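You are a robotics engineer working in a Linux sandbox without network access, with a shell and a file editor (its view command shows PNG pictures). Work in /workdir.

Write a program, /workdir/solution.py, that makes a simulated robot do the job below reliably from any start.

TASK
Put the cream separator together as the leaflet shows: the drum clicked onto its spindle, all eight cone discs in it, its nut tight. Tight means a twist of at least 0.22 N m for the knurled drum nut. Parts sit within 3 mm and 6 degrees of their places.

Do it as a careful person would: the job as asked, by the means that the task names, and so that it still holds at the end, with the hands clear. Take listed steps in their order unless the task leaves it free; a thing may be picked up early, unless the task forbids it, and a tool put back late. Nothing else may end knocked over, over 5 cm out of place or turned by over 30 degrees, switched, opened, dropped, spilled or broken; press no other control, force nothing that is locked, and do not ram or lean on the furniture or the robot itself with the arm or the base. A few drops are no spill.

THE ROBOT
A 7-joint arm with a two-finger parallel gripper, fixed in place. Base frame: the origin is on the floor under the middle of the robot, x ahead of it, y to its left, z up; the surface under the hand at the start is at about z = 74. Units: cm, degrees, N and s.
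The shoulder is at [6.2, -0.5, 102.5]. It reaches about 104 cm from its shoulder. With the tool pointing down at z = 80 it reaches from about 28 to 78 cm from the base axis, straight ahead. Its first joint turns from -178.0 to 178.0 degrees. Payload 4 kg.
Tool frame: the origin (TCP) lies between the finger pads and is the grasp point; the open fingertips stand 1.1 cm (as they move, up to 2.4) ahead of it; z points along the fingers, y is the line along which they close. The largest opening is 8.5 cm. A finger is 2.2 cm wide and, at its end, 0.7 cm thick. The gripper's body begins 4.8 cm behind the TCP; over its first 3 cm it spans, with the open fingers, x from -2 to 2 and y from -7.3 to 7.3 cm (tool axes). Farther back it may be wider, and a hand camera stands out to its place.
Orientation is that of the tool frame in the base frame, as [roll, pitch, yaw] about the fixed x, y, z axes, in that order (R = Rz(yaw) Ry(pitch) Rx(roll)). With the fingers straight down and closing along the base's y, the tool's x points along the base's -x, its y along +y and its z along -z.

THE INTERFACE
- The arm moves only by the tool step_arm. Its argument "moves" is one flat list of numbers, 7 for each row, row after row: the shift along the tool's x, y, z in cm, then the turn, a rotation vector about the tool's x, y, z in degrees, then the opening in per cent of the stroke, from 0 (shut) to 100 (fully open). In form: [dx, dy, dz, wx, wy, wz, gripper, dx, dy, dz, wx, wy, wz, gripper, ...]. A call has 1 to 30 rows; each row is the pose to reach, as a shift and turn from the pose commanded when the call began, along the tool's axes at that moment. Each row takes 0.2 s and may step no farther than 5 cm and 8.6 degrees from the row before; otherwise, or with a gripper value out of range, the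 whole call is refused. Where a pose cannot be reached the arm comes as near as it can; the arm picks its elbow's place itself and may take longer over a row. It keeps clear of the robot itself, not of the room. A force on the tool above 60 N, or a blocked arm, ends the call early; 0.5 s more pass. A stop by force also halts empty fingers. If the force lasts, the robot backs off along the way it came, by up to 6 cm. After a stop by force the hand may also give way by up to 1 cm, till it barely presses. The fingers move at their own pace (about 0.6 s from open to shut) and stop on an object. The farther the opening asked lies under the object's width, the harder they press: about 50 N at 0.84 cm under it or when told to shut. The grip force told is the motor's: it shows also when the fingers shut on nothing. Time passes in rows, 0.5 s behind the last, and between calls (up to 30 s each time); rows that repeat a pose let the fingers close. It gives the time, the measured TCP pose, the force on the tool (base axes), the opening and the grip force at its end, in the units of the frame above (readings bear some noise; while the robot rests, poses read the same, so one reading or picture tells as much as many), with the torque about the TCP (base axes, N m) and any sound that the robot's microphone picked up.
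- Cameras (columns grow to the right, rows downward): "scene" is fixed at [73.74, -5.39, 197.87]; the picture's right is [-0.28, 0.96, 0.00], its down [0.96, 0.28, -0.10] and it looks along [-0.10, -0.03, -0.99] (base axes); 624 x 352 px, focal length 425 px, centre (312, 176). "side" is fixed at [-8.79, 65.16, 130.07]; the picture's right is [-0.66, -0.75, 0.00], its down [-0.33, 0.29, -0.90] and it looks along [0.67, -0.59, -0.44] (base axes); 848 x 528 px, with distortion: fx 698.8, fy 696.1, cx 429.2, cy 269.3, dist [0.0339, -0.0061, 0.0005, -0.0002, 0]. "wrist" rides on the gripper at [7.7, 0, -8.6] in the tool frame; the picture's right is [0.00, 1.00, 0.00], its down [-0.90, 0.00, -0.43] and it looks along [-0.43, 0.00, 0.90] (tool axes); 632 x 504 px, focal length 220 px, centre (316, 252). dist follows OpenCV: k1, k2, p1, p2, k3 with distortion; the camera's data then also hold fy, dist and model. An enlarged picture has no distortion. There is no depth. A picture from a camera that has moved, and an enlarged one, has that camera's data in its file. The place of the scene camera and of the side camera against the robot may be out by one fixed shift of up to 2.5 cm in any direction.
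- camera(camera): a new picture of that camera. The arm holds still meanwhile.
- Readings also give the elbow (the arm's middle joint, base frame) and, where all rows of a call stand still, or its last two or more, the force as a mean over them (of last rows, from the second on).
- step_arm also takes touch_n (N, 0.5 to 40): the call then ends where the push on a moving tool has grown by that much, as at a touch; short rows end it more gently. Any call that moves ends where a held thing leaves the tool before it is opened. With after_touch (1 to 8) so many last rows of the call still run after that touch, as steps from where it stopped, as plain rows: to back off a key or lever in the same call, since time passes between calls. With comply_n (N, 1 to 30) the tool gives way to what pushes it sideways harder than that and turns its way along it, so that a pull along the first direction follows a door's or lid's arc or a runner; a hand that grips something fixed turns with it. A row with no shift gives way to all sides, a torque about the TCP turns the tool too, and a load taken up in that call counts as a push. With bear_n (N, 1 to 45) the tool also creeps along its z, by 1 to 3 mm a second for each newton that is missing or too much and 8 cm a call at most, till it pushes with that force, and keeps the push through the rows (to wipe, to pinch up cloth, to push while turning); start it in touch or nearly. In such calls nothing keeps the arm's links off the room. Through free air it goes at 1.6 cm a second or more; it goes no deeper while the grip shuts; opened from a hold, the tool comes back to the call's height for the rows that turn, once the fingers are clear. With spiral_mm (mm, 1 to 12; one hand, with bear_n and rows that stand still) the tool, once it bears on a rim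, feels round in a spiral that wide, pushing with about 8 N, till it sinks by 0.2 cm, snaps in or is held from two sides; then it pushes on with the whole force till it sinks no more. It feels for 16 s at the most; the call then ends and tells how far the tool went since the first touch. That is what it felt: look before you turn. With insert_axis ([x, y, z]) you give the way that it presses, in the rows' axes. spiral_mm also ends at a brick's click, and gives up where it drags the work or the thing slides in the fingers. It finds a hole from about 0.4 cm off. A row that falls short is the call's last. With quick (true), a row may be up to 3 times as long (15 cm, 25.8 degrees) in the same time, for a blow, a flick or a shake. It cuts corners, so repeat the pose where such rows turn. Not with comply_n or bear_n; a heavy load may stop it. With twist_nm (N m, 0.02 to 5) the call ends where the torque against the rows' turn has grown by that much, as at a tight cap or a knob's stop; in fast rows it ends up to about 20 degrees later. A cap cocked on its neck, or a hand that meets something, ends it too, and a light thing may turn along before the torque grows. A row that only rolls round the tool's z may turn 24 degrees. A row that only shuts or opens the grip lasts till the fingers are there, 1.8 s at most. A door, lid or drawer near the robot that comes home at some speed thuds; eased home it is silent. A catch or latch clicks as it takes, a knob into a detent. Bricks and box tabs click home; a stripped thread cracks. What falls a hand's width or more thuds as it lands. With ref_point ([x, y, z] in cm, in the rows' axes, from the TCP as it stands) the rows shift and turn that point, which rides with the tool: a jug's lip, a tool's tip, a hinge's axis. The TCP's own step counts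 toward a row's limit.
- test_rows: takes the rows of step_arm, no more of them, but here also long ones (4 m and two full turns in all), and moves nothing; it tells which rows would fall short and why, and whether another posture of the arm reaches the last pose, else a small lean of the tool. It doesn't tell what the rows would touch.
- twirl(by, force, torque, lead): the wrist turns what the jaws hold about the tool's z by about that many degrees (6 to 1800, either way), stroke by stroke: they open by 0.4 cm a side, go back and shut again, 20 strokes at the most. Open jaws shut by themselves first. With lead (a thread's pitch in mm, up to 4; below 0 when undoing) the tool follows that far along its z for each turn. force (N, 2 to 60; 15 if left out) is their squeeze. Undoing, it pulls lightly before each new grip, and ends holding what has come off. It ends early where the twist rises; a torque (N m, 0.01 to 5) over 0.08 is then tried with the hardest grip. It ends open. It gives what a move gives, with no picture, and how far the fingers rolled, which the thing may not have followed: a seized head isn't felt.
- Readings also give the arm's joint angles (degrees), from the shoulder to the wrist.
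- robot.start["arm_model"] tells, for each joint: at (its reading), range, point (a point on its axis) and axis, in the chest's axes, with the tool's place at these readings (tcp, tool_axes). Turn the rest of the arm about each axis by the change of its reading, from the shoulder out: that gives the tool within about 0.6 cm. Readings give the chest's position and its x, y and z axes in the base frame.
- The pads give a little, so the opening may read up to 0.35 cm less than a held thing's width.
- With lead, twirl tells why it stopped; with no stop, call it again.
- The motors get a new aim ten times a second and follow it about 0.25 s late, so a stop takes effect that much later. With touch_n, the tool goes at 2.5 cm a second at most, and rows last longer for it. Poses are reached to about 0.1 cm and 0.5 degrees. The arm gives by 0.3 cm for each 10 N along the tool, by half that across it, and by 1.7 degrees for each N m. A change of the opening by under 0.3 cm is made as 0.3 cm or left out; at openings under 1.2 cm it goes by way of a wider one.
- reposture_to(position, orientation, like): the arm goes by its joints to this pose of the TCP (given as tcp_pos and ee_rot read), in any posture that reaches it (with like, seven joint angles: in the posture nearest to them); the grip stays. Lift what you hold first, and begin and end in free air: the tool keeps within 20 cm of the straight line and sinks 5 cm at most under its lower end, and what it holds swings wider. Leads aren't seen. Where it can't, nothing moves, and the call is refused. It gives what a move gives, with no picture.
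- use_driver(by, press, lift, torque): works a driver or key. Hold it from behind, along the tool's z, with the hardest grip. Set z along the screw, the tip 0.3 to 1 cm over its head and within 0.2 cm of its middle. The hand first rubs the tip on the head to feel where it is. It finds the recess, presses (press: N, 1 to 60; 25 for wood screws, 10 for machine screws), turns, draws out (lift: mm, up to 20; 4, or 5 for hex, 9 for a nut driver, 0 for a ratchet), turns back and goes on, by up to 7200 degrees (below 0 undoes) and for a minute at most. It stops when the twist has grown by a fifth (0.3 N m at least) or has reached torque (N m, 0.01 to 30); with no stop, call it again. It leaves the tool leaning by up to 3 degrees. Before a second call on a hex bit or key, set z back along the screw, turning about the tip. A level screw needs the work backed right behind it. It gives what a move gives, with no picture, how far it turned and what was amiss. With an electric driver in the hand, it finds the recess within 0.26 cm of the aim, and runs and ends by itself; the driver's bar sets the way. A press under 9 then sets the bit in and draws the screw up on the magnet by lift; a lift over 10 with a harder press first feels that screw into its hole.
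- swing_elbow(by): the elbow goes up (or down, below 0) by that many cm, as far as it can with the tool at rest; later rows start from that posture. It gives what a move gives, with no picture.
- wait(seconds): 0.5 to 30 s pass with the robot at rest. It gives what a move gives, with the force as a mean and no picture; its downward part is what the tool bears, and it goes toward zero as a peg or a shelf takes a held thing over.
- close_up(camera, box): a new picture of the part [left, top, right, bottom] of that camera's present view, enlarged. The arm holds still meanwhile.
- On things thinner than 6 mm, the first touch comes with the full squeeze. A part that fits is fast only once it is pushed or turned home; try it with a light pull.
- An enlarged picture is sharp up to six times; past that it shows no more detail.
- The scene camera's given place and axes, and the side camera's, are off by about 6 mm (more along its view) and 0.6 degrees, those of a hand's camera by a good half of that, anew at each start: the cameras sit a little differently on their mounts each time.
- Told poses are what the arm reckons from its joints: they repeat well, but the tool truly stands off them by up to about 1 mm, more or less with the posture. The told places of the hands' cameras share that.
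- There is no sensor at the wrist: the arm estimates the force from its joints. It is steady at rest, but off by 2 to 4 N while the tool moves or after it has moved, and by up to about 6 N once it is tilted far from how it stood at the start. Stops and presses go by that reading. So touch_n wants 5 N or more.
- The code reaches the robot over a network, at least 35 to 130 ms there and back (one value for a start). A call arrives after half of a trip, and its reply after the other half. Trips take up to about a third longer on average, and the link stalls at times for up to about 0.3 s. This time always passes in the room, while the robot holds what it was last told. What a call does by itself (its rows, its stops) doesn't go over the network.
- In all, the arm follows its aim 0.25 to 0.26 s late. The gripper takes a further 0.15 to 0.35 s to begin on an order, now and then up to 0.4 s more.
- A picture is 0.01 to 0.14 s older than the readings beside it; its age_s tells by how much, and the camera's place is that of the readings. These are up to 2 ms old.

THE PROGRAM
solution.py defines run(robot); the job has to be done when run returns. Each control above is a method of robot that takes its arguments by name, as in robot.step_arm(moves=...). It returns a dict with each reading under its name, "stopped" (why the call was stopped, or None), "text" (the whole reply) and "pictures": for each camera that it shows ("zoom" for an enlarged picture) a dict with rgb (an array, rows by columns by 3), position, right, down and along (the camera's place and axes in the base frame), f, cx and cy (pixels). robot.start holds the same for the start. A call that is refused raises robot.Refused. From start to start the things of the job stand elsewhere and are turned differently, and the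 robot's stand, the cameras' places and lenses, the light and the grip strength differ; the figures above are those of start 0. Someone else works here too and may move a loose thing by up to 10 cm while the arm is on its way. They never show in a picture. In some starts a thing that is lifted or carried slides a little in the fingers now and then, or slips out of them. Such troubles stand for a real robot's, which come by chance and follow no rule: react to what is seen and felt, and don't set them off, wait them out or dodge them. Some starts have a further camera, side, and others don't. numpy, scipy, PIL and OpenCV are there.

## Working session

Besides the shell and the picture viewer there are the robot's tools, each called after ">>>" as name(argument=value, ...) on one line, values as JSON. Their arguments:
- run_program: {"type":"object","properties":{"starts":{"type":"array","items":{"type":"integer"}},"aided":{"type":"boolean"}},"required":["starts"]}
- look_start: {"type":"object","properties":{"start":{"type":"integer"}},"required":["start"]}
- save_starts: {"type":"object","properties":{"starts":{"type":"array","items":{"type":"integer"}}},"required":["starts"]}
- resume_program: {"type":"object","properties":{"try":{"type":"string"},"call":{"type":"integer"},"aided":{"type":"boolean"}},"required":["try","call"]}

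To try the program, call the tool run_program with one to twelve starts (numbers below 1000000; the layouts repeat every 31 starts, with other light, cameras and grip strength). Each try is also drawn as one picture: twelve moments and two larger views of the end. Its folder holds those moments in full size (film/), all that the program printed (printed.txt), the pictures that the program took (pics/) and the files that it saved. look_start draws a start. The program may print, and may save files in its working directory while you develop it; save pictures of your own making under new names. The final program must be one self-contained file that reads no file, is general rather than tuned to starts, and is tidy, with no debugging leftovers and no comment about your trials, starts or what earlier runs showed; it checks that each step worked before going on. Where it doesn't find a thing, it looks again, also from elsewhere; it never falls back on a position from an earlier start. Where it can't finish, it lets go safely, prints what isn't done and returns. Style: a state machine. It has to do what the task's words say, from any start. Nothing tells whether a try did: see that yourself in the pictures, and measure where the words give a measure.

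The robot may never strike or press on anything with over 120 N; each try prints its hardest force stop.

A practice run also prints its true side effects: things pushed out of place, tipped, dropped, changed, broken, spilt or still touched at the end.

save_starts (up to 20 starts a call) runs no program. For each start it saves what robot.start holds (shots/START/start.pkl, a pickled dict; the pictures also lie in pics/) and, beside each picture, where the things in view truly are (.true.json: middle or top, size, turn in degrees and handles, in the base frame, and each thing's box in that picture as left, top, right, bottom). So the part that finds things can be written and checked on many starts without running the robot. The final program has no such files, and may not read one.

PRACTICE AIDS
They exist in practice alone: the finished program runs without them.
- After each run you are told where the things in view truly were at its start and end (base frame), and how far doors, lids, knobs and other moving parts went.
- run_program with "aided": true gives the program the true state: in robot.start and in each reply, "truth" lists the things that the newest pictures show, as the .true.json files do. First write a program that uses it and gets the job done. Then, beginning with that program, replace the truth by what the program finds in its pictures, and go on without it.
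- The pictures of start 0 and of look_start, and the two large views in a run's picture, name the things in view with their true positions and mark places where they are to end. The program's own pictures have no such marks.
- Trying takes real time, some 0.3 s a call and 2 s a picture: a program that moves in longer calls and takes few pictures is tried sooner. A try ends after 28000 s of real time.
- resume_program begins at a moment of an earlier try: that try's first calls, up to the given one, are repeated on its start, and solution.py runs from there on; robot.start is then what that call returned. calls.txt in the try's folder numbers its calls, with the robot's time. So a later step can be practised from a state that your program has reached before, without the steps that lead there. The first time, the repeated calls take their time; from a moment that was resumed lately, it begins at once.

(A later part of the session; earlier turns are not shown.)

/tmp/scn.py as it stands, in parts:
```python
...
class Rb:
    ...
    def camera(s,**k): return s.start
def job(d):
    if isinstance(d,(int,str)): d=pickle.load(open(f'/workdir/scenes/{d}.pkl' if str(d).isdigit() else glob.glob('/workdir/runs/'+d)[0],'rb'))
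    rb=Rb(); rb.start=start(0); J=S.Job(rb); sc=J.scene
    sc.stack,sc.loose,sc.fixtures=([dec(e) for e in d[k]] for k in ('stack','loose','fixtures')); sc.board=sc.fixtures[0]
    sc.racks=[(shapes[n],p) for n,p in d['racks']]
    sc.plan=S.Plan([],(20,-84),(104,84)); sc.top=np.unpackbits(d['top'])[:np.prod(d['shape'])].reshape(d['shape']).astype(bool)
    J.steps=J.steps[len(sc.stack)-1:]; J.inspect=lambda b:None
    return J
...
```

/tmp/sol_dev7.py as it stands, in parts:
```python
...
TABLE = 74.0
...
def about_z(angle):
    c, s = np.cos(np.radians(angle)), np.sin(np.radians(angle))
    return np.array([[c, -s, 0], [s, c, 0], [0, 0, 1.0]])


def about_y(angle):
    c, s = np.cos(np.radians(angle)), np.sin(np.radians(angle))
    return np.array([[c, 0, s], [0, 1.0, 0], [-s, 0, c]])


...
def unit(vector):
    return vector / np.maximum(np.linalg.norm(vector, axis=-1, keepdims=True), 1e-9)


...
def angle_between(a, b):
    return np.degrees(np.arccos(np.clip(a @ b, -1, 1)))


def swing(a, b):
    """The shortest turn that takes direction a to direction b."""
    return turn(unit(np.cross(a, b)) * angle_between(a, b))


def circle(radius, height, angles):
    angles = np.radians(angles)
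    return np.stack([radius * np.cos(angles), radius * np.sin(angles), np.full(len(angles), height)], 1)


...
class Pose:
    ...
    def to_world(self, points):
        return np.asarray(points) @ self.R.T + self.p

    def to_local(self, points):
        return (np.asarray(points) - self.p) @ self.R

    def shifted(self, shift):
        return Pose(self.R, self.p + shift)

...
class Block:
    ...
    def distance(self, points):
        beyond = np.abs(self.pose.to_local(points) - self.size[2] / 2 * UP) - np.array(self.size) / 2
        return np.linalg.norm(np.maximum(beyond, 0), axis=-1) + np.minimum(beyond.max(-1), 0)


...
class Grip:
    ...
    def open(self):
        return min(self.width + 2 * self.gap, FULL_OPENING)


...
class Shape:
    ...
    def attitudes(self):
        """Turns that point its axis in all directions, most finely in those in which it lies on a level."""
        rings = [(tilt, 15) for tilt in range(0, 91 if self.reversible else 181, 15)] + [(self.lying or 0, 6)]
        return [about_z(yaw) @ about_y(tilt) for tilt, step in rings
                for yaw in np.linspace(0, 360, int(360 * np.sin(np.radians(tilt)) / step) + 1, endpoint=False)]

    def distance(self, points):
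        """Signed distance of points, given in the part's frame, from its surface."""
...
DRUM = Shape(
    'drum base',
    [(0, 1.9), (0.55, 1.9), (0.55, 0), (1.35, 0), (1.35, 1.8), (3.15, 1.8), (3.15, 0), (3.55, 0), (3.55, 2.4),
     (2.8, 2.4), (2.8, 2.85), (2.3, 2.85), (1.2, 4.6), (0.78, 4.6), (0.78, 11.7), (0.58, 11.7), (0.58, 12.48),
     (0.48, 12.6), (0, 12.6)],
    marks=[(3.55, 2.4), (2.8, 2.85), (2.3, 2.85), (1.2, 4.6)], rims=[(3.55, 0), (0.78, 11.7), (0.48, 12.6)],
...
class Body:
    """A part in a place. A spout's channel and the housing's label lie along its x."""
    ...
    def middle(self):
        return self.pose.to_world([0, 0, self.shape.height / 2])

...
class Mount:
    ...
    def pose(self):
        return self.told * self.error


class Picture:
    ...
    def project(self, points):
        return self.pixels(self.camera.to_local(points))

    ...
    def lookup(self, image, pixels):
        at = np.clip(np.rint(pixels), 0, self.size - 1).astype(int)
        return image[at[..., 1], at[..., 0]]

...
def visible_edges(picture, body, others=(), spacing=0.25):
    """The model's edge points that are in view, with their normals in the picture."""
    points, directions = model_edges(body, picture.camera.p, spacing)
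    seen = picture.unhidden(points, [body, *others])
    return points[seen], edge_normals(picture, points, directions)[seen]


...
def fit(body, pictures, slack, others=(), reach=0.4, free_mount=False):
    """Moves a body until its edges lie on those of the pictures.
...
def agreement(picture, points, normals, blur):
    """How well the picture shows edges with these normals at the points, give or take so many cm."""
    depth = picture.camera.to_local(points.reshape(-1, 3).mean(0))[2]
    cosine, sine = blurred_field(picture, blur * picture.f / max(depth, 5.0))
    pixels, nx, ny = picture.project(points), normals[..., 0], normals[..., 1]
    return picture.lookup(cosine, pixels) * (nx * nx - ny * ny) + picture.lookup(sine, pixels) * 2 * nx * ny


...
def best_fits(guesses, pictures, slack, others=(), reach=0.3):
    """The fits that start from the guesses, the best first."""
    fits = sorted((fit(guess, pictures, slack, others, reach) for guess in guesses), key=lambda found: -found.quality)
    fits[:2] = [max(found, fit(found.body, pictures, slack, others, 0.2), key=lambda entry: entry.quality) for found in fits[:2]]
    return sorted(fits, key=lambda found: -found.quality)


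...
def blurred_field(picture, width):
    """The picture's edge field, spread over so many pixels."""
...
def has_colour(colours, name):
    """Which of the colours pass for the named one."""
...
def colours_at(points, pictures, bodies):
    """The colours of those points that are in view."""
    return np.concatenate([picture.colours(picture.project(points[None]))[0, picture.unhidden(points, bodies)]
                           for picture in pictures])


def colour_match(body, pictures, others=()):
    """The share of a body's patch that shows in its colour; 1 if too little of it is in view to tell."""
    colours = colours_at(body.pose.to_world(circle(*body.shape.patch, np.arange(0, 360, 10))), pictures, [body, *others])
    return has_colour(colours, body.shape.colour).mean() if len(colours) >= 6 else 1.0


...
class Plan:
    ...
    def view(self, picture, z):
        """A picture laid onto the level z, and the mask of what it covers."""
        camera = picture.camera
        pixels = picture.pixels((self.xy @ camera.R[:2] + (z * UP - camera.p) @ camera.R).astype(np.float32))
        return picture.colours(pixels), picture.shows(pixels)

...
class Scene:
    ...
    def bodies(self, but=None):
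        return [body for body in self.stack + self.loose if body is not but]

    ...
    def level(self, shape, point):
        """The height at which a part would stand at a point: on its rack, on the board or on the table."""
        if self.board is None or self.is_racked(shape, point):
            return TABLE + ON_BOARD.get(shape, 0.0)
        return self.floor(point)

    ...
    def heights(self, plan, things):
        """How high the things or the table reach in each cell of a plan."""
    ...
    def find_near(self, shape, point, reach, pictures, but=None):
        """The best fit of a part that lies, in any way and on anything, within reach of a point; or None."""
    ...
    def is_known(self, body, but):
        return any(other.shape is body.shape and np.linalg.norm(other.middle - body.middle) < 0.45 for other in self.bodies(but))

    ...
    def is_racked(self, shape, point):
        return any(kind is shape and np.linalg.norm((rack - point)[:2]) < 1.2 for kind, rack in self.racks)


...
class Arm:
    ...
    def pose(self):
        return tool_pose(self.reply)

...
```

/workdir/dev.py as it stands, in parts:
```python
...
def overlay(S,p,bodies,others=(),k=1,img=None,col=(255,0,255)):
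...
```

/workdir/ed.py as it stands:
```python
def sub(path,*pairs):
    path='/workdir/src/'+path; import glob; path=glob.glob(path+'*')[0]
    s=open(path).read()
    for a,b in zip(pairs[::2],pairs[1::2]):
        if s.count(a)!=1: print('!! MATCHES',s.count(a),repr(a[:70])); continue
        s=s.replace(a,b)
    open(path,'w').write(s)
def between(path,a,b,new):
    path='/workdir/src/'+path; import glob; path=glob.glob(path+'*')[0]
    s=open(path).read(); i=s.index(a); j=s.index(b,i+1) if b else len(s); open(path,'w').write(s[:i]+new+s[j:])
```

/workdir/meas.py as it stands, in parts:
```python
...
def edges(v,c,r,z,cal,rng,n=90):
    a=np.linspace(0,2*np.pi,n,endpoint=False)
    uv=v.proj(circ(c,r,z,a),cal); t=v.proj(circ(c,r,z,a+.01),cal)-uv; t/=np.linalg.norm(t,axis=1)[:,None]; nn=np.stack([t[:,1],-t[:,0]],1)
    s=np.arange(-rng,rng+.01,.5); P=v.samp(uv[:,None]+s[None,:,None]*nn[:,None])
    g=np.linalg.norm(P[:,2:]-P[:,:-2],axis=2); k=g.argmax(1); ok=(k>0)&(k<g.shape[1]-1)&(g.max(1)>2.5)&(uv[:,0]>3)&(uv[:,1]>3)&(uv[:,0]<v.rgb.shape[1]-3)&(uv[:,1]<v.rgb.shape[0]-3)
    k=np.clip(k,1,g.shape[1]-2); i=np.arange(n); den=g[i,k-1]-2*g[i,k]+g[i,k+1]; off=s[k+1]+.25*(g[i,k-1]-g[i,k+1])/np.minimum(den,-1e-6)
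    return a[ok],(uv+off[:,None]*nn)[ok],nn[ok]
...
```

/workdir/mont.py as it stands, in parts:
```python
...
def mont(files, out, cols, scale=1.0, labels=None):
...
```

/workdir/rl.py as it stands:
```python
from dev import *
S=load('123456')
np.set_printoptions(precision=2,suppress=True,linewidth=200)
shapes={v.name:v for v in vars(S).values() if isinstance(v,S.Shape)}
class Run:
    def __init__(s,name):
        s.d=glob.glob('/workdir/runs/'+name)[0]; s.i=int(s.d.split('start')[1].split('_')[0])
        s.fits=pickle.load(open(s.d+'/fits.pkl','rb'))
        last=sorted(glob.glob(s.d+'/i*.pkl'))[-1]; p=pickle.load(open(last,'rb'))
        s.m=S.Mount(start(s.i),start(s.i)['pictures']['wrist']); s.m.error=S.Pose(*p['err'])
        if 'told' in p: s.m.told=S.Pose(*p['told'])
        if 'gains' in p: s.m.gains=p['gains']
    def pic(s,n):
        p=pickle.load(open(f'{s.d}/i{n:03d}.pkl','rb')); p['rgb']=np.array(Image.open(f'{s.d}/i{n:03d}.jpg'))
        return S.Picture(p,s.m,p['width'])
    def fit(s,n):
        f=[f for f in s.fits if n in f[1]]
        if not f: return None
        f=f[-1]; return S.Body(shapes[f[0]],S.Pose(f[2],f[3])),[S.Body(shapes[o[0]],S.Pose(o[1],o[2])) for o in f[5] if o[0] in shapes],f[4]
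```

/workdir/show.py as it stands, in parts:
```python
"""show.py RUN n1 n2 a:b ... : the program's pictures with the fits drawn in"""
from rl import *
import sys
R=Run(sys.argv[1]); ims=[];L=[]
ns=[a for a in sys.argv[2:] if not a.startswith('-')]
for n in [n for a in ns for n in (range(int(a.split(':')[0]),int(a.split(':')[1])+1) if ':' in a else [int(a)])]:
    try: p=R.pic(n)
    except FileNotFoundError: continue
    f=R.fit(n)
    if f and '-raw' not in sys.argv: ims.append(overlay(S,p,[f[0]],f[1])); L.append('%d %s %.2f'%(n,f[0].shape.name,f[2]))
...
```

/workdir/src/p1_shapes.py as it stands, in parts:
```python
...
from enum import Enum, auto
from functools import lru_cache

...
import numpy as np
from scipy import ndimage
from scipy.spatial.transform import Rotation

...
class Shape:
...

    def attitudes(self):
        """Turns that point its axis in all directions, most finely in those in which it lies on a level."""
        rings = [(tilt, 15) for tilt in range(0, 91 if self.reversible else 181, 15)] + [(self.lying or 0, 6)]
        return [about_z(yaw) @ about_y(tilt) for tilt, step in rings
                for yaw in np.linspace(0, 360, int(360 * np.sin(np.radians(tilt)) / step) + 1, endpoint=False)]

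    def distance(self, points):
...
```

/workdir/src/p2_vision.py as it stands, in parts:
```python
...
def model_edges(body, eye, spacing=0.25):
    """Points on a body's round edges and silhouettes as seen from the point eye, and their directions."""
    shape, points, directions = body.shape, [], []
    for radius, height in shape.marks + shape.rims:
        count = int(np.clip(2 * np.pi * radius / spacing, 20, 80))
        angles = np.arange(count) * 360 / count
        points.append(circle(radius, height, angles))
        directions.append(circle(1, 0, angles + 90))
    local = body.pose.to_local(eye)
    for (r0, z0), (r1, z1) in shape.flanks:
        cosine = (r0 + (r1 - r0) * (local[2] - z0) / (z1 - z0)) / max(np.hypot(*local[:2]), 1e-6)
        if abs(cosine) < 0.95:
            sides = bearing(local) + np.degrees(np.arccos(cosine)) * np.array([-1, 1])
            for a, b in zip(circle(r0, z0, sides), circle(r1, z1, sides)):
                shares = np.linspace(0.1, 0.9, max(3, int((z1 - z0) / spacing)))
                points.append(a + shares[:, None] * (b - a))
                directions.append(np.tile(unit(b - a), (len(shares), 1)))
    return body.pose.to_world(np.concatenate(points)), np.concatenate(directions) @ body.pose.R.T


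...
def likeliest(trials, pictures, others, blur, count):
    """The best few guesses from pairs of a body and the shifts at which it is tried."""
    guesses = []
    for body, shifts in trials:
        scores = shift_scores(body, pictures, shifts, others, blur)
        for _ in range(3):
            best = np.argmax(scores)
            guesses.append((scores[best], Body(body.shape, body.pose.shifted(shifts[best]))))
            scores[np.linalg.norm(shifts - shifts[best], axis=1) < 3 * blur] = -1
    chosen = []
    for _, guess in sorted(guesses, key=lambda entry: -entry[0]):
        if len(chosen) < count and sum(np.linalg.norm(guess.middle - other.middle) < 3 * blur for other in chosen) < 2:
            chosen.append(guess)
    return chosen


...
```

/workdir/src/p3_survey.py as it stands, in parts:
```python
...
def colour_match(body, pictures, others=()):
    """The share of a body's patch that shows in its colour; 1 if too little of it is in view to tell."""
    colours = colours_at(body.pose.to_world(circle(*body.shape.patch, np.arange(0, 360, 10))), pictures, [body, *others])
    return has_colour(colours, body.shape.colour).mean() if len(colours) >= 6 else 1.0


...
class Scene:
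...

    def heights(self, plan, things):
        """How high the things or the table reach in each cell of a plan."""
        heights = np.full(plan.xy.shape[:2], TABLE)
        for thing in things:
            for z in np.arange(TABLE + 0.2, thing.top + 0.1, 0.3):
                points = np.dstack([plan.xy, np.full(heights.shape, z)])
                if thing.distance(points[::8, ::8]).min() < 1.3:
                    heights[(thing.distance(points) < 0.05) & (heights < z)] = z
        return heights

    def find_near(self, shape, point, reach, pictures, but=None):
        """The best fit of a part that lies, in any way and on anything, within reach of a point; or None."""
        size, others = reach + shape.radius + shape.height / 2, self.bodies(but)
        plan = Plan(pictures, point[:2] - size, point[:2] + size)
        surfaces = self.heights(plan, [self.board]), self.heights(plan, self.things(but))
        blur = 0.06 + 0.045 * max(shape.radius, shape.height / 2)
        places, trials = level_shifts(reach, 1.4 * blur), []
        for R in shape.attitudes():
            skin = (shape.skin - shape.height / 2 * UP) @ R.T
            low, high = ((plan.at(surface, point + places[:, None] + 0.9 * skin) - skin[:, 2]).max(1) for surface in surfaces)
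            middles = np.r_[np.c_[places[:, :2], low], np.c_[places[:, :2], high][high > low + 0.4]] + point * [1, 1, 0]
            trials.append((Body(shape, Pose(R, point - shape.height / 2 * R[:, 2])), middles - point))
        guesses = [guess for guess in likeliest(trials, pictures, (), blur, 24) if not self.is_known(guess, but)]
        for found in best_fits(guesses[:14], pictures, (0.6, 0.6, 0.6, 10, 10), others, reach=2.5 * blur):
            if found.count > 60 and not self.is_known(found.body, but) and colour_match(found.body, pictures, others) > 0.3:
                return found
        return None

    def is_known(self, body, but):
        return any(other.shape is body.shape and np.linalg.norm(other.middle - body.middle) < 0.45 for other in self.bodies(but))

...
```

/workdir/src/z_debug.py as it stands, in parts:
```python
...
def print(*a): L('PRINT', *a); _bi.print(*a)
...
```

View /workdir/v/a.png

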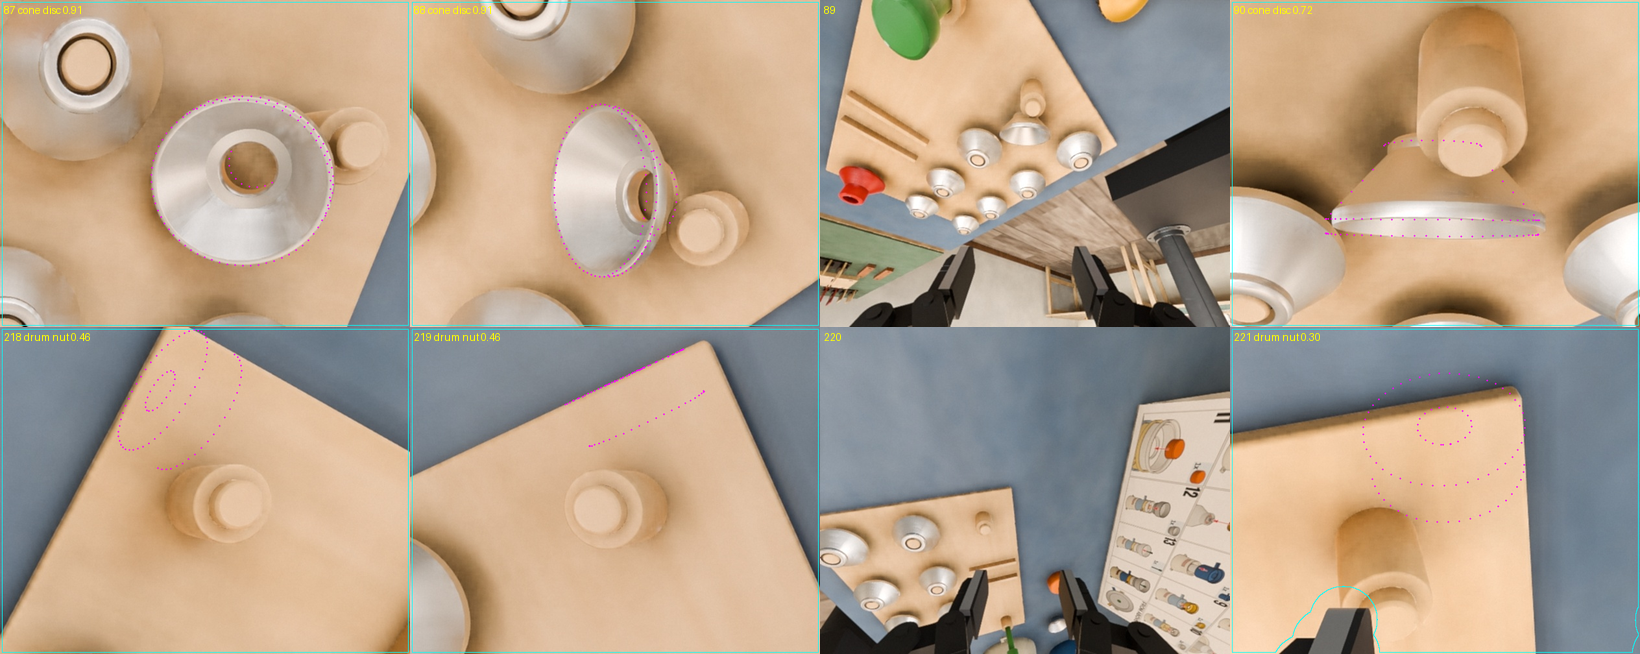

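```bash
cd /workdir && grep -n "SEARCH\|near\|fit" runs/021_start3/log.txt | grep -v "i\[[0-9]*, [0-9]*, [0-9]*" | sed -n 18,40p | cut -c1-200; cat t12.py; python3 show.py 021_start3 36:39 -raw; cp v/a.png v/b.png; python3 show.py 021_start4 213:216 -raw; python3 -c "
from PIL import Image; import numpy as np
a,b=[np.array(Image.open('/workdir/v/%s.png'%n).convert('RGB')) for n in 'ab']; Image.fromarray(np.concatenate([b,a])).save('/workdir/v/a.png')"
```

```text
139:SEARCH drum base (c81)
142:  fit drum base i[28, 29] sup 0.26 q0.11 n686 p[53.71 11.68  6.45] rel[ 0.31 -0.45  6.41] moved[ 0.31 -0.45  0.11] tilt 0.4
143:  fit near 12s drum base i[28, 29] sup 0.45 q0.25 n254 p[56.07 12.68 12.47] rel[ 2.68  0.56 12.43] moved[2.68 0.56 6.13] tilt 164.6
146:  fit near 12s drum base i[30, 31] sup 0.40 q0.21 n261 p[65.78 -2.18 12.47] rel[ 12.39 -14.31  12.43] moved[ 3.28 -3.63 11.47] tilt 158.2
149:  fit near 12s drum base i[32, 33] sup 0.38 q0.20 n237 p[65.52  1.05 12.21] rel[ 12.12 -11.08  12.17] moved[ 1.61 -6.08 11.21] tilt 165.0
152:  fit near 13s drum base i[34, 35] sup 0.39 q0.18 n272 p[68.19  0.13 12.23] rel[ 14.79 -11.99  12.19] moved[ 0.19  0.53 11.23] tilt 166.1
186:SEARCH drum base (c109)
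189:  fit drum base i[40, 41] sup 0.30 q0.12 n685 p[53.7  12.06  6.37] rel[ 0.31 -0.07  6.33] moved[ 0.31 -0.07  0.03] tilt 0.4
190:  fit near 12s drum base i[40, 41] sup 0.49 q0.27 n241 p[52.87 14.27 12.42] rel[-0.52  2.14 12.38] moved[-0.52  2.14  6.08] tilt 168.3
193:  fit near 12s drum base i[42, 43] sup 0.47 q0.21 n259 p[65.79 -2.09 12.61] rel[ 12.4  -14.22  12.57] moved[ 3.29 -3.54 11.61] tilt 158.3
196:  fit near 12s drum base i[44, 45] sup 0.39 q0.19 n260 p[65.18  0.84 12.25] rel[ 11.78 -11.29  12.2 ] moved[ 2.99 -5.02 11.25] tilt 165.4
199:  fit near 7s drum base i[46, 47] sup 0.27 q0.12 n287 p[ 25.17 -38.72  12.59] rel[-28.23 -50.85  12.54] moved[-6.63 -1.62 11.59] tilt 176.1
234:SEARCH drum base (c139)
237:  fit drum base i[53, 54] sup 0.30 q0.12 n685 p[53.71 12.06  6.33] rel[ 0.31 -0.07  6.28] moved[ 0.31 -0.07 -0.02] tilt 1.0
238:  fit near 12s drum base i[53, 54] sup 0.48 q0.25 n258 p[55.22  9.65 22.  ] rel[ 1.82 -2.48 21.95] moved[ 1.82 -2.48 15.65] tilt 162.8
241:  fit near 12s drum base i[55, 56] sup 0.35 q0.19 n228 p[64.76 -1.37 12.56] rel[ 11.36 -13.5   12.52] moved[ 2.26 -2.82 11.56] tilt 164.6
244:  fit near 10s drum base i[57, 58] sup 0.43 q0.21 n268 p[66.16  1.95 11.77] rel[ 12.77 -10.18  11.72] moved[ 2.48 -6.9  10.77] tilt 164.9
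247:  fit near 6s drum base i[59, 60] sup 0.20 q0.10 n296 p[28.75  0.64 12.9 ] rel[-24.65 -11.49  12.85] moved[-4.15 -4.36 11.9 ] tilt 178.0
250:  fit near 7s drum base i[61, 62] sup 0.44 q0.25 n229 p[ 38.03 -21.91  16.18] rel[-15.37 -34.04  16.14] moved[ 4.99 -5.96 15.18] tilt 175.5
"""t12.py RUN scenefile pics... shape x y z reach : search replay"""
from scn import *
import sys
run,scn_,pics,sh,x,y,z,reach=sys.argv[1:9]
R=Run(run); J=job(run+'/scene_c%s*'%scn_); ps=[R.pic(int(n)) for n in pics.split(',')]; sh=getattr(S,sh); pt=np.array([x,y,z],float)
but=min((b for b in J.scene.loose if b.shape is sh),key=lambda b:np.linalg.norm(b.middle-pt),default=None)
if but and np.linalg.norm(but.middle-pt)>float(reach)+1: but=None
_b=S.best_fits
def bf(*a,**k):
    r=_b(*a,**k); print([(f.body.middle.round(1).tolist(),round(f.body.pose.tilt),round(float(f.support),2),round(float(f.quality),2)) for f in r[:6]]); return r
S.best_fits=bf
t=time.time(); f=J.scene.find_near(sh,pt,float(reach),ps,but); print(f.body.middle,f.body.pose.tilt,f.support,f.quality,f.count,'%.0fs'%(time.time()-t))
mont([overlay(S,p,[f.body],J.scene.bodies(but)) for p in ps],'v/a.png',len(ps),.8)
```

View /workdir/v/a.png

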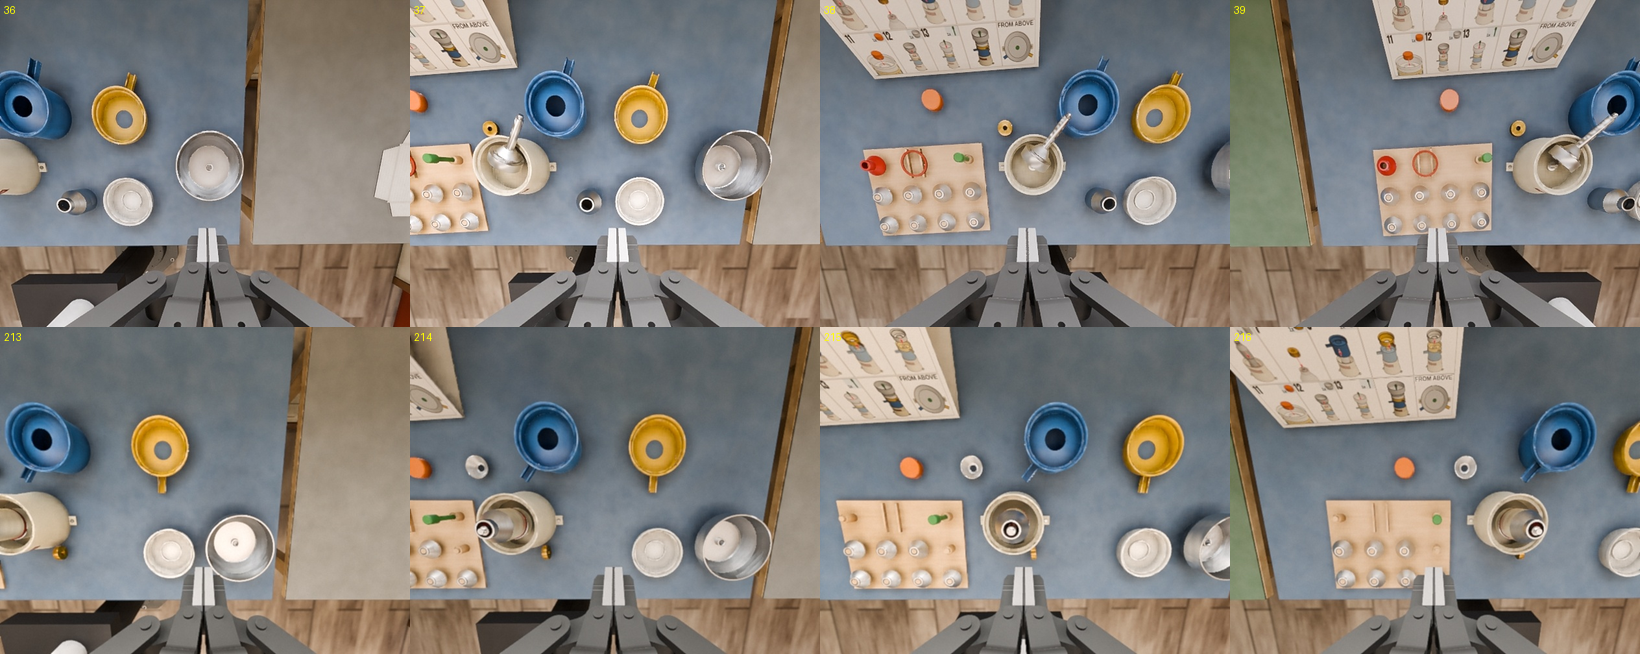

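```bash
cd /workdir && cp -r src src_v20 && python3 - <<'E'
from ed import *
sub('p1', """    def attitudes(self):
        \"\"\"Turns that point its axis in all directions, most finely in those in which it lies on a level.\"\"\"
        rings = [(tilt, 15) for tilt in range(0, 91 if self.reversible else 181, 15)] + [(self.lying or 0, 6)]
        return [about_z(yaw) @ about_y(tilt) for tilt, step in rings
                for yaw in np.linspace(0, 360, int(360 * np.sin(np.radians(tilt)) / step) + 1, endpoint=False)]
""", """    def attitudes(self, step):
        \"\"\"Turns that point its axis in all directions, about so many degrees apart.\"\"\"
        tilts = np.linspace(0, 180, 2 * int(90 / step) + 1)
        return [about_z(yaw) @ about_y(tilt) for tilt in tilts[tilts < (91 if self.reversible else 181)]
                for yaw in np.linspace(0, 360, int(360 * np.sin(np.radians(tilt)) / step) + 1, endpoint=False)]

    def surface(self, spacing):
        \"\"\"Points all over it, about so far apart.\"\"\"
        section = [a + (b - a) * share for a, b in zip(np.array(self.outline), np.roll(self.outline, -1, 0))
                   for share in np.arange(0, 1, 1 / np.ceil(np.linalg.norm(b - a) / spacing))]
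        return np.concatenate([circle(r, z, np.linspace(0, 360, int(6.3 * r / spacing) + 4)) for r, z in section])
""")
sub('p1', "from scipy import ndimage\n", "from numpy.lib.stride_tricks import sliding_window_view\nfrom scipy import ndimage\n")
sub('p2', """    chosen = []
    for _, guess in sorted(guesses, key=lambda entry: -entry[0]):
        if len(chosen) < count and sum(np.linalg.norm(guess.middle - other.middle) < 3 * blur for other in chosen) < 2:
            chosen.append(guess)
    return chosen
""", """    return distinct(guesses, 3 * blur, count)


def distinct(guesses, apart, count):
    \"\"\"The best few bodies from pairs of a score and a body, no more than two of them in one place.\"\"\"
    chosen = []
    for _, guess in sorted(guesses, key=lambda entry: -entry[0]):
        if len(chosen) < count and sum(np.linalg.norm(guess.middle - other.middle) < apart for other in chosen) < 2:
            chosen.append(guess)
    return chosen


class Space:
    \"\"\"A box of cells round a place, in which a part is tried in every pose in which it would touch something.\"\"\"

    def __init__(self, shape, point, reach, things):
        self.shape = shape
        self.size = np.hypot(shape.radius, shape.height / 2)
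        self.blur = 0.1 + 0.04 * self.size
        self.cell = 1.3 * self.blur
        self.margin = int(self.size / self.cell) + 2
        column = np.linspace([*point[:2], TABLE], [*point[:2], TABLE + 33], 12)
        things = [thing for thing in things if thing.distance(column).min() < 1.4 * reach + self.size]
        low = np.array([*(point[:2] - reach), TABLE])
        high = np.array([*(point[:2] + reach), min(max([TABLE] + [thing.top for thing in things]), TABLE + 33) + self.size])
        axes = (np.arange(a - self.margin * self.cell, b + self.margin * self.cell, self.cell) for a, b in zip(low, high))
        self.cells = np.stack(np.meshgrid(*axes, indexing='ij'), -1)
        gaps = np.min([self.cells[..., 2] - TABLE] + [thing.distance(self.cells) for thing in things], axis=0)
        self.gaps = sliding_window_view(np.int8(np.clip(10 * gaps / self.cell, -99, 99)), np.array(gaps.shape) - 2 * self.margin)
        self.middle = np.array([*point[:2], np.mean([TABLE + self.size / 2, high[2]])])

    def steps(self, points):
        return np.rint((points - self.middle) / self.cell).astype(int)

    def evidence(self, picture):
        \"\"\"How well each cell shows an edge, for each of eight directions in the picture.\"\"\"
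        pixels = picture.project(self.cells)
        fields = blurred_field(picture, self.blur * picture.f / picture.camera.to_local(self.middle)[2])
        return np.float32(circle(1, 0, np.arange(0, 360, 45))[:, :2]) @ [picture.lookup(part, pixels).ravel() for part in fields]

    def guesses(self, pictures, count):
        \"\"\"The poses whose edges the pictures show best.\"\"\"
        shape, cells = self.shape, self.cells.reshape(-1, 3)
        strides = np.array([np.prod(self.cells.shape[1:3]), self.cells.shape[2], 1])
        evidence, surface, found = [self.evidence(picture) for picture in pictures], shape.surface(2.5 * self.cell), []
        for R in shape.attitudes(np.degrees(2.2 * self.blur / self.size)):
            body = Body(shape, Pose(R, self.middle - shape.height / 2 * R[:, 2]))
            least = self.gaps[tuple(self.steps(body.pose.to_world(surface)).T + self.margin)].min(0)
            places = (np.argwhere((least > -13) & (least < 6)) + self.margin) @ strides
            scores, seen = np.zeros(len(places)), 1
            for picture, volumes in zip(pictures, evidence):
                points, normals = visible_edges(picture, body, spacing=2 * self.cell)
                ways = np.rint(np.arctan2(normals[:, 1], normals[:, 0]) * 8 / np.pi).astype(int) % 8
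                scores += volumes.take((ways * len(cells) + self.steps(points) @ strides)[:, None] + places).sum(0)
                seen += len(points)
            for _ in range(3 * bool(len(places))):
                best = cells[places[np.argmax(scores)]]
                found.append((scores.max() / seen ** POWER, Body(shape, body.pose.shifted(best - self.middle))))
                scores[np.linalg.norm(cells[places] - best, axis=1) < self.size / 2] = -1
        return distinct(found, self.size / 3, count)


POWER = 0.5
""")
between('p3', "    def heights(self, plan, things):", "    def is_known(self, body, but):", '''    def find_near(self, shape, point, reach, pictures, but=None):
        """The best fit of a part that lies, in any way and on anything, within reach of a point; or None."""
        others, space = self.bodies(but), Space(shape, point, reach, self.things(but))
        guesses = [guess for guess in space.guesses(pictures, 30) if not self.is_known(guess, but)]
        for found in best_fits(guesses[:16], pictures, (0.6, 0.6, 0.6, 10, 10), others, reach=2.0 * space.blur):
            if found.count > 60 and not self.is_known(found.body, but) and colour_match(found.body, pictures, others) > 0.3:
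                return found
        return None

''')
sub('p3', """    \"\"\"The share of a body's patch that shows in its colour; 1 if too little of it is in view to tell.\"\"\"
    colours = colours_at(body.pose.to_world(circle(*body.shape.patch, np.arange(0, 360, 10))), pictures, [body, *others])
    return has_colour(colours, body.shape.colour).mean() if len(colours) >= 6 else 1.0
""", """    \"\"\"The share of a body that shows in its colour; 1 if it mirrors its surroundings or too little of it is in view.\"\"\"
    colours = colours_at(body.pose.to_world(body.shape.surface(0.8)), pictures, [body, *others])
    return has_colour(colours, body.shape.colour).mean() if len(colours) >= 6 and body.shape.colour != 'steel' else 1.0
""")
E
cat > t12.py <<'E'
"""t12.py case... : search replay"""
from scn import *
import sys,os
CASES=dict(
 bowl=('021_start3','0',[28,29],'DRUM',(53.4,12.1,80),7),
 flank=('021_start4','299',[87,88],'DISC',(39,22,76),5),
 nut=('021_start4','666',[213,214,215],'NUT',(46.6,2,75),9),
)
exec(open('cases.py').read()) if os.path.exists('cases.py') else None
S.POWER=float(os.environ.get('P',S.POWER))
_b=S.best_fits
def bf(g,*a,**k):
    r=_b(g,*a,**k); best=r[0].body
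    rank=[i for i,x in enumerate(g) if np.linalg.norm(x.middle-best.middle)<1.2 and S.angle_between(x.pose.axis,best.pose.axis)%(180 if not x.shape.reversible else 165)<20]
    print(' rank',rank,[(f.body.middle.round(1).tolist(),round(f.body.pose.tilt),round(float(f.support),2),round(float(f.quality),2)) for f in r[:4]]); return r
S.best_fits=bf
ims=[]
for c in sys.argv[1:] or CASES:
    run,scn_,pics,sh,pt,reach=CASES[c]
    R=Run(run); J=job(run+'/scene_c%s*'%scn_); ps=[R.pic(n) for n in pics]; sh=getattr(S,sh); pt=np.array(pt,float)
    for b in [b for b in J.scene.loose if b.shape is sh and not J.scene.is_racked(sh,b.middle) or b.shape is sh and sh is not S.DISC]: J.scene.loose.remove(b)
    t=time.time(); f=J.scene.find_near(sh,pt,float(reach),ps)
    if not f: print(c,None); continue
    print(c,f.body.middle,'tilt %.0f sup %.2f q %.2f n%d %.0fs'%(f.body.pose.tilt,f.support,f.quality,f.count,time.time()-t),flush=True)
    ims+=[overlay(S,p,[f.body],J.scene.bodies()) for p in ps[:2]]
mont(ims,'v/a.png',4,.62)
E
ls runs/021_start3/scene*; python3 t12.py
```

```text
runs/021_start3/scene_c022.pkl
runs/021_start3/scene_c026.pkl
runs/021_start3/scene_c049.pkl
runs/021_start3/scene_c081.pkl
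runs/021_start3/scene_c109.pkl
runs/021_start3/scene_c139.pkl
 rank [14] [([55.9, 8.3, 89.3], 171, 0.49, 0.28), ([57.6, 10.6, 89.7], 27, 0.4, 0.18), ([55.5, 11.1, 89.7], 22, 0.38, 0.17), ([56.5, 10.6, 87.1], 13, 0.38, 0.17)]
bowl [55.89  8.31 89.27] tilt 171 sup 0.49 q 0.28 n257 10s
 rank [0, 1] [([39.2, 22.4, 76.5], 144, 0.95, 0.57), ([39.2, 22.4, 76.5], 144, 0.93, 0.57), ([39.2, 22.7, 77.4], 151, 0.63, 0.32), ([37.8, 23.3, 76.2], 103, 0.59, 0.3)]
flank [39.15 22.36 76.47] tilt 144 sup 0.95 q 0.57 n228 4s
 rank [4, 6, 8, 9] [([42.2, 6.3, 79.8], 79, 1.0, 0.57), ([42.9, 1.6, 85.9], 76, 0.74, 0.45), ([42.7, 2.1, 85.2], 76, 0.74, 0.44), ([42.8, 1.6, 85.4], 77, 0.66, 0.41)]
nut [42.88  1.64 85.92] tilt 76 sup 0.74 q 0.45 n238 11s
```

View /workdir/v/a.png

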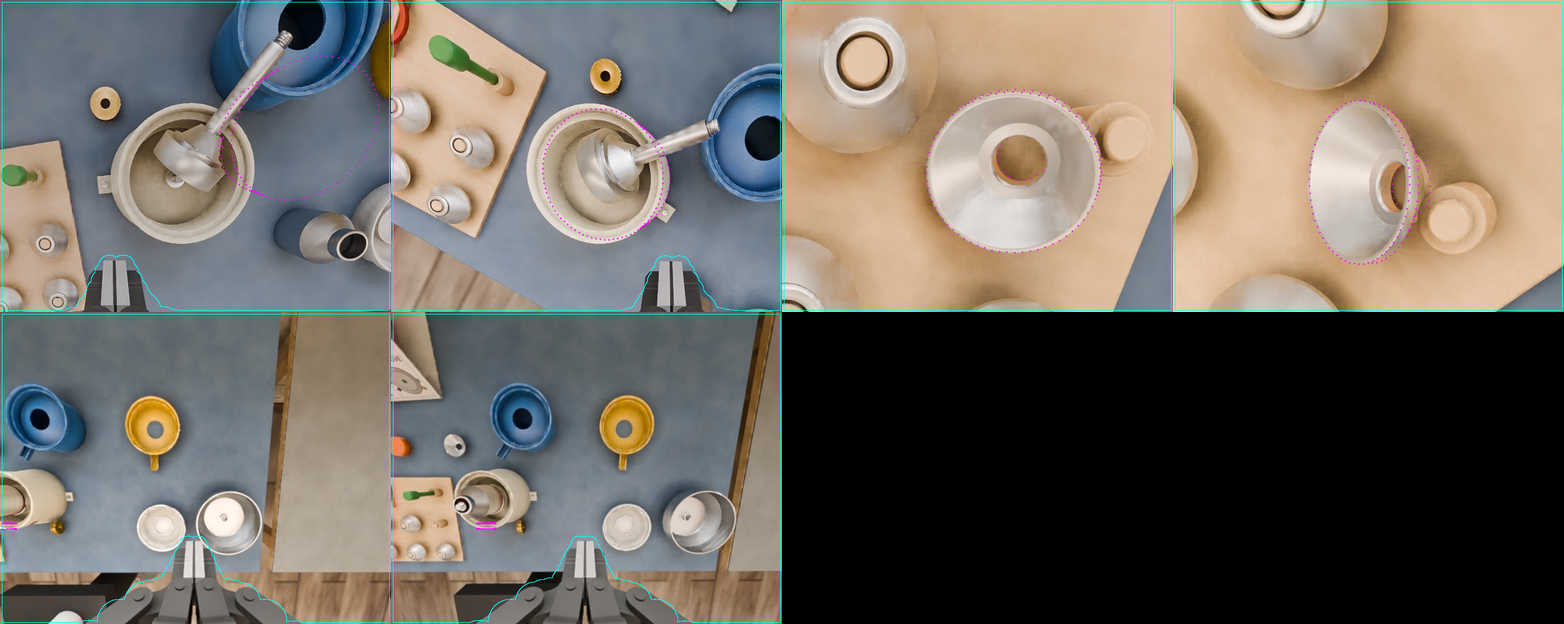

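```bash
cd /workdir && python3 - <<'E'
from ed import *
sub('p2', "count = int(np.clip(2 * np.pi * radius / spacing, 20, 80))", "count = int(np.clip(2 * np.pi * radius / spacing, 5 / spacing, 80))")
sub('p2', "max(3, int((z1 - z0) / spacing)))", "max(2, round((z1 - z0) / spacing)))")
E
cat > t16.py <<'E'
from scn import *
R=Run('021_start3'); J=job('021_start3/scene_c081*'); ps=[R.pic(n) for n in (28,29)]; sc=J.scene
def tri(px):
    A=np.zeros((3,3));b=np.zeros(3)
    for p,x in zip(ps,px):
        d=S.unit(p.camera.R@np.r_[(np.array(x)-p.centre)/p.f,1]); M=np.eye(3)-np.outer(d,d); A+=M; b+=M@p.camera.p
    return np.linalg.solve(A,b)
tip=tri([(287/.62,35/.62),((717-392)/.62,126/.62)]); foot=tri([(180/.62,172/.62),((597-392)/.62,165/.62)])
print(tip,foot,np.linalg.norm(tip-foot))
ax=S.unit(tip-foot); b=S.Body(S.DRUM,S.Pose(S.swing(S.UP,ax),tip-12.6*ax))
f=S.fit(b,ps,(.6,.6,.6,10,10),sc.bodies(),.6); f=S.fit(f.body,ps,(.6,.6,.6,10,10),sc.bodies(),.3); print(f.support,f.quality,f.count,f.body.middle,f.body.pose.tilt)
sp=S.Space(S.DRUM,np.array([53.4,12.1,80]),7,sc.things())
print('gap',min(t.distance(f.body.pose.to_world(S.DRUM.surface(1.2))).min() for t in sc.things()))
def score(b):
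    t=0;n=1
    for p in ps:
        pts,nr=S.visible_edges(p,b,spacing=2*sp.cell); a=S.agreement(p,pts,nr,sp.blur); t+=a.sum(); n+=len(pts)
    return t/n**.5,t/n,n
print(score(f.body))
for g in sp.guesses(ps,10): print(g.middle,round(g.pose.tilt),np.round(score(g),2))
ims=[overlay(S,p,[f.body],sc.bodies()) for p in ps]
for p in ps:
    c,s=S.blurred_field(p,sp.blur*p.f/p.camera.to_local(sp.middle)[2]); ims.append(np.uint8(np.clip(np.dstack([np.hypot(c,s)]*3)*128,0,255)))
mont(ims,'v/a.png',4,.62)
E
python3 t16.py
```

```text
[63.25  5.12 87.74] [54.27 12.69 84.1 ] 12.301589812513154
0.7223926380368099 0.41072225841206483 652 [58.72  8.64 85.29] 68.0802151513236
gap -0.44
(np.float64(8.850566539477636), np.float64(0.6911131356578222), 164)
[57.03 11.17 88.67] 14 [  8.72   0.67 167.  ]
[57.03 12.69 88.17] 7 [  7.31   0.56 170.  ]
[58.04  9.65 88.17] 35 [  9.19   0.7  174.  ]
[46.4  14.71 80.07] 118 [  8.3    0.76 119.  ]
[52.47 11.17 88.17] 21 [  9.12   0.7  172.  ]
[48.42 16.23 82.6 ] 111 [  7.04   0.61 135.  ]
[56.01 10.67 89.18] 28 [  8.42   0.64 174.  ]
[59.05  9.15 86.65] 42 [  8.48   0.64 176.  ]
[52.98 12.69 82.6 ] 104 [  7.73   0.64 146.  ]
[53.48 10.67 88.17] 28 [  8.51   0.64 174.  ]
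```

View /workdir/v/a.png

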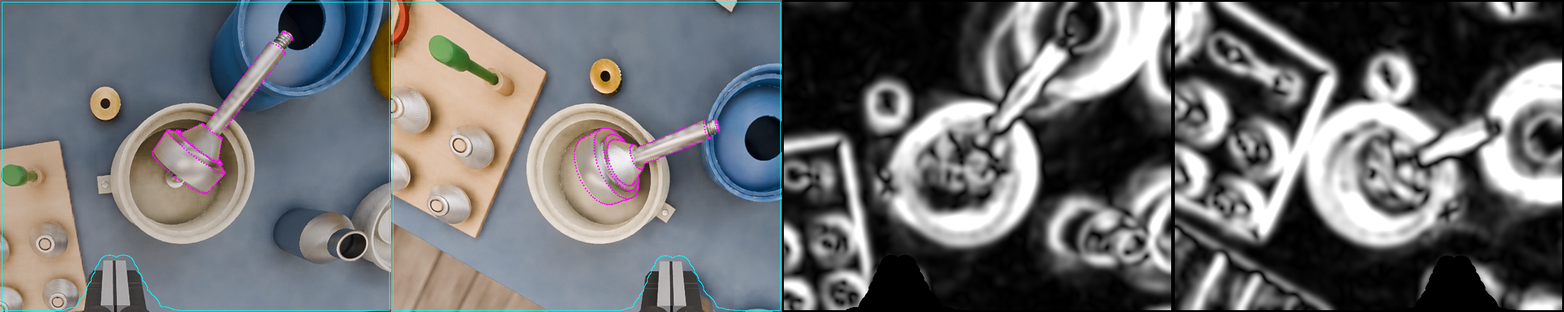

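```bash
cd /workdir && python3 - <<'E'
from ed import *
between('p2', "    def evidence(self, picture):", "POWER = 0.5", '''    def evidence(self, picture):
        """How well each cell shows an edge that may be the part's, for each of eight directions in the picture."""
        scale = picture.f / picture.camera.to_local(self.middle)[2]
        cosine, sine = blurred_field(picture, self.blur * scale)
        ways = np.float32([(x * cosine + y * sine) / np.maximum(1, np.hypot(cosine, sine))
                           for x, y, _ in circle(1, 0, np.arange(0, 360, 45))])
        brush = cv2.getStructuringElement(cv2.MORPH_ELLIPSE, (2 * int((self.blur + 0.25) * scale) + 1,) * 2)
        known = np.zeros(ways.shape, np.uint8)
        for body in self.bodies:
            points, normals = visible_edges(picture, Body(body.shape.traced, body.pose), self.bodies)
            cols, rows = np.rint(picture.project(points)).astype(int).T
            known[(way_of(normals) + [[-1], [0], [1]]) % 8, rows, cols] = 1
        ways *= 1 - 0.85 * (ways > 0) * np.float32([cv2.dilate(way, brush) for way in known])
        if self.shape.colour != 'steel':
            ways *= 0.2 + 0.8 * cv2.dilate(np.float32(has_colour(picture.smooth * picture.mount.gains, self.shape.colour)), brush)
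        pixels = picture.project(self.cells)
        return np.array([picture.lookup(way, pixels).ravel() for way in ways])

    def guesses(self, pictures, count):
        """The poses whose edges the pictures show best."""
        shape, cells = self.shape, self.cells.reshape(-1, 3)
        strides = np.array([np.prod(self.cells.shape[1:3]), self.cells.shape[2], 1])
        evidence, surface, found = [self.evidence(picture) for picture in pictures], shape.surface(2.5 * self.cell), []
        for R in shape.attitudes(np.degrees(2.2 * self.blur / self.size)):
            body = Body(shape, Pose(R, self.middle - shape.height / 2 * R[:, 2]))
            least = self.gaps[tuple(self.steps(body.pose.to_world(surface)).T + self.margin)].min(0)
            places = (np.argwhere((least > -13) & (least < 6)) + self.margin) @ strides
            scores, seen = np.zeros(len(places)), 1
            for picture, volumes in zip(pictures, evidence):
                points, normals = visible_edges(picture, body, spacing=2 * self.cell)
                scores += volumes.take((way_of(normals) * len(cells) + self.steps(points) @ strides)[:, None] + places).sum(0)
                seen += len(points)
            for _ in range(3 * bool(len(places))):
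                best = cells[places[np.argmax(scores)]]
                found.append((scores.max() / seen ** POWER, Body(shape, body.pose.shifted(best - self.middle))))
                scores[np.linalg.norm(cells[places] - best, axis=1) < self.size / 2] = -1
        self.found = found
        return distinct(found, self.size / 3, count)


def way_of(normals):
    """The number of the nearest of eight directions."""
    return np.rint(np.arctan2(normals[:, 1], normals[:, 0]) * 8 / np.pi).astype(int) % 8


''')
sub('p2', """        low = np.array([*(point[:2] - reach), TABLE])
""", """        self.bodies = [thing for thing in things if isinstance(thing, Body)]
        low = np.array([*(point[:2] - reach), TABLE])
""")
sub('p1', """    def surface(self, spacing):""", """    @cached_property
    def traced(self):
        \"\"\"The same shape, with all its corners and sides as edges.\"\"\"
        sides = [sorted(side, key=lambda end: end[1]) for side in zip(self.outline, self.outline[1:])]
        return replace(self, marks=[corner for corner in self.outline if corner[0]], rims=[],
                       flanks=[(a, b) for a, b in sides if b[1] - a[1] > 0.5])

    def surface(self, spacing):""", "from functools import lru_cache", "from functools import cached_property, lru_cache")
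E
python3 - <<'E'
import re
s=open('/workdir/t12.py').read()
s=s.replace("ims=[]","""_g=S.Space.guesses
def gs(self,*a):
    r=_g(self,*a); sc={id(b):s for s,b in self.found}; print(' scores',[round(float(sc[id(b)]),1) for b in r[:8]],end=''); return r
S.Space.guesses=gs
ims=[]""")
open('/workdir/t12.py','w').write(s)
E
grep -n "SEARCH\|fit near\|i\[" runs/021_start0/log.txt | sed -n '/SEARCH/,+4p' | cut -c1-170; grep -n -A12 "SEARCH" runs/021_start0/log.txt | grep "SEARCH\|CHOOSE" ; ls runs/021_start0/scene* | tr '\n' ' ' | sed 's/runs.021_start0.scene_//g'; python3 t12.py
```

```text
369:SEARCH cone disc (c214)
372:  fit cone disc i[67, 68] sup 0.58 q0.34 n234 p[58.56 -3.13  9.53] rel[ 0.1  -0.22  9.45] moved[ 0.1  -0.22  0.3 ] tilt 1.6
374:  fit near 14s cone disc i[67, 68] sup 0.39 q0.17 n241 p[55.13 -2.72 12.04] rel[-3.33  0.19 11.95] moved[-3.33  0.19  2.8 ] tilt 89.8
377:  fit near 11s cone disc i[69, 70] sup 0.80 q0.43 n280 p[54.7  11.85  2.63] rel[-3.76 14.76  2.54] moved[-1.72  5.31  1.63] tilt 37.2
381:  fit cone disc i[71, 72] sup 0.96 q0.53 n280 p[54.71 11.84  2.65] rel[-3.75 14.75  2.56] moved[ 0.02 -0.01  0.02] tilt 37.4
369:SEARCH cone disc (c214)
378-CHOOSE cone disc (c222)
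c022.pkl c026.pkl c048.pkl c078.pkl c083.pkl c105.pkl c130.pkl c159.pkl c163.pkl c185.pkl c214.pkl c226.pkl c251.pkl c280.pkl c284.pkl c312.pkl c334.pkl c365.pkl c369.pkl c395.pkl c423.pkl c427.pkl c449.pkl c478.pkl c483.pkl  scores [5.0, 4.8, 3.8, 3.4, 2.9, 2.8, 2.7, 2.7] rank [0, 1] [([58.7, 8.6, 85.3], 68, 0.72, 0.41), ([58.7, 8.6, 85.3], 68, 0.72, 0.41), ([47.3, 15.1, 84.8], 119, 0.36, 0.2), ([56.5, 11.5, 89.5], 27, 0.38, 0.17)]
bowl [58.72  8.64 85.26] tilt 68 sup 0.72 q 0.41 n652 8s
 scores [7.9, 7.8, 7.0, 6.8, 6.6, 6.4, 6.3, 6.2] rank [0, 1, 4, 7] [([39.2, 22.4, 76.5], 144, 0.95, 0.57), ([39.2, 22.4, 76.5], 144, 0.93, 0.57), ([39.2, 22.3, 76.6], 142, 0.88, 0.47), ([39.1, 22.4, 76.4], 140, 0.81, 0.4)]
flank [39.15 22.36 76.47] tilt 144 sup 0.95 q 0.57 n228 4s
 scores [5.3, 5.3, 4.3, 4.3, 3.7, 3.7, 3.5, 3.5] rank [0, 1, 2, 3] [([39.8, -2.6, 76.0], 92, 0.79, 0.53), ([39.8, -2.6, 76.0], 88, 0.79, 0.53), ([40.3, -2.7, 76.1], 90, 0.6, 0.37), ([40.3, -2.7, 76.1], 90, 0.58, 0.36)]
nut [39.81 -2.63 75.98] tilt 92 sup 0.79 q 0.53 n251 10s
```

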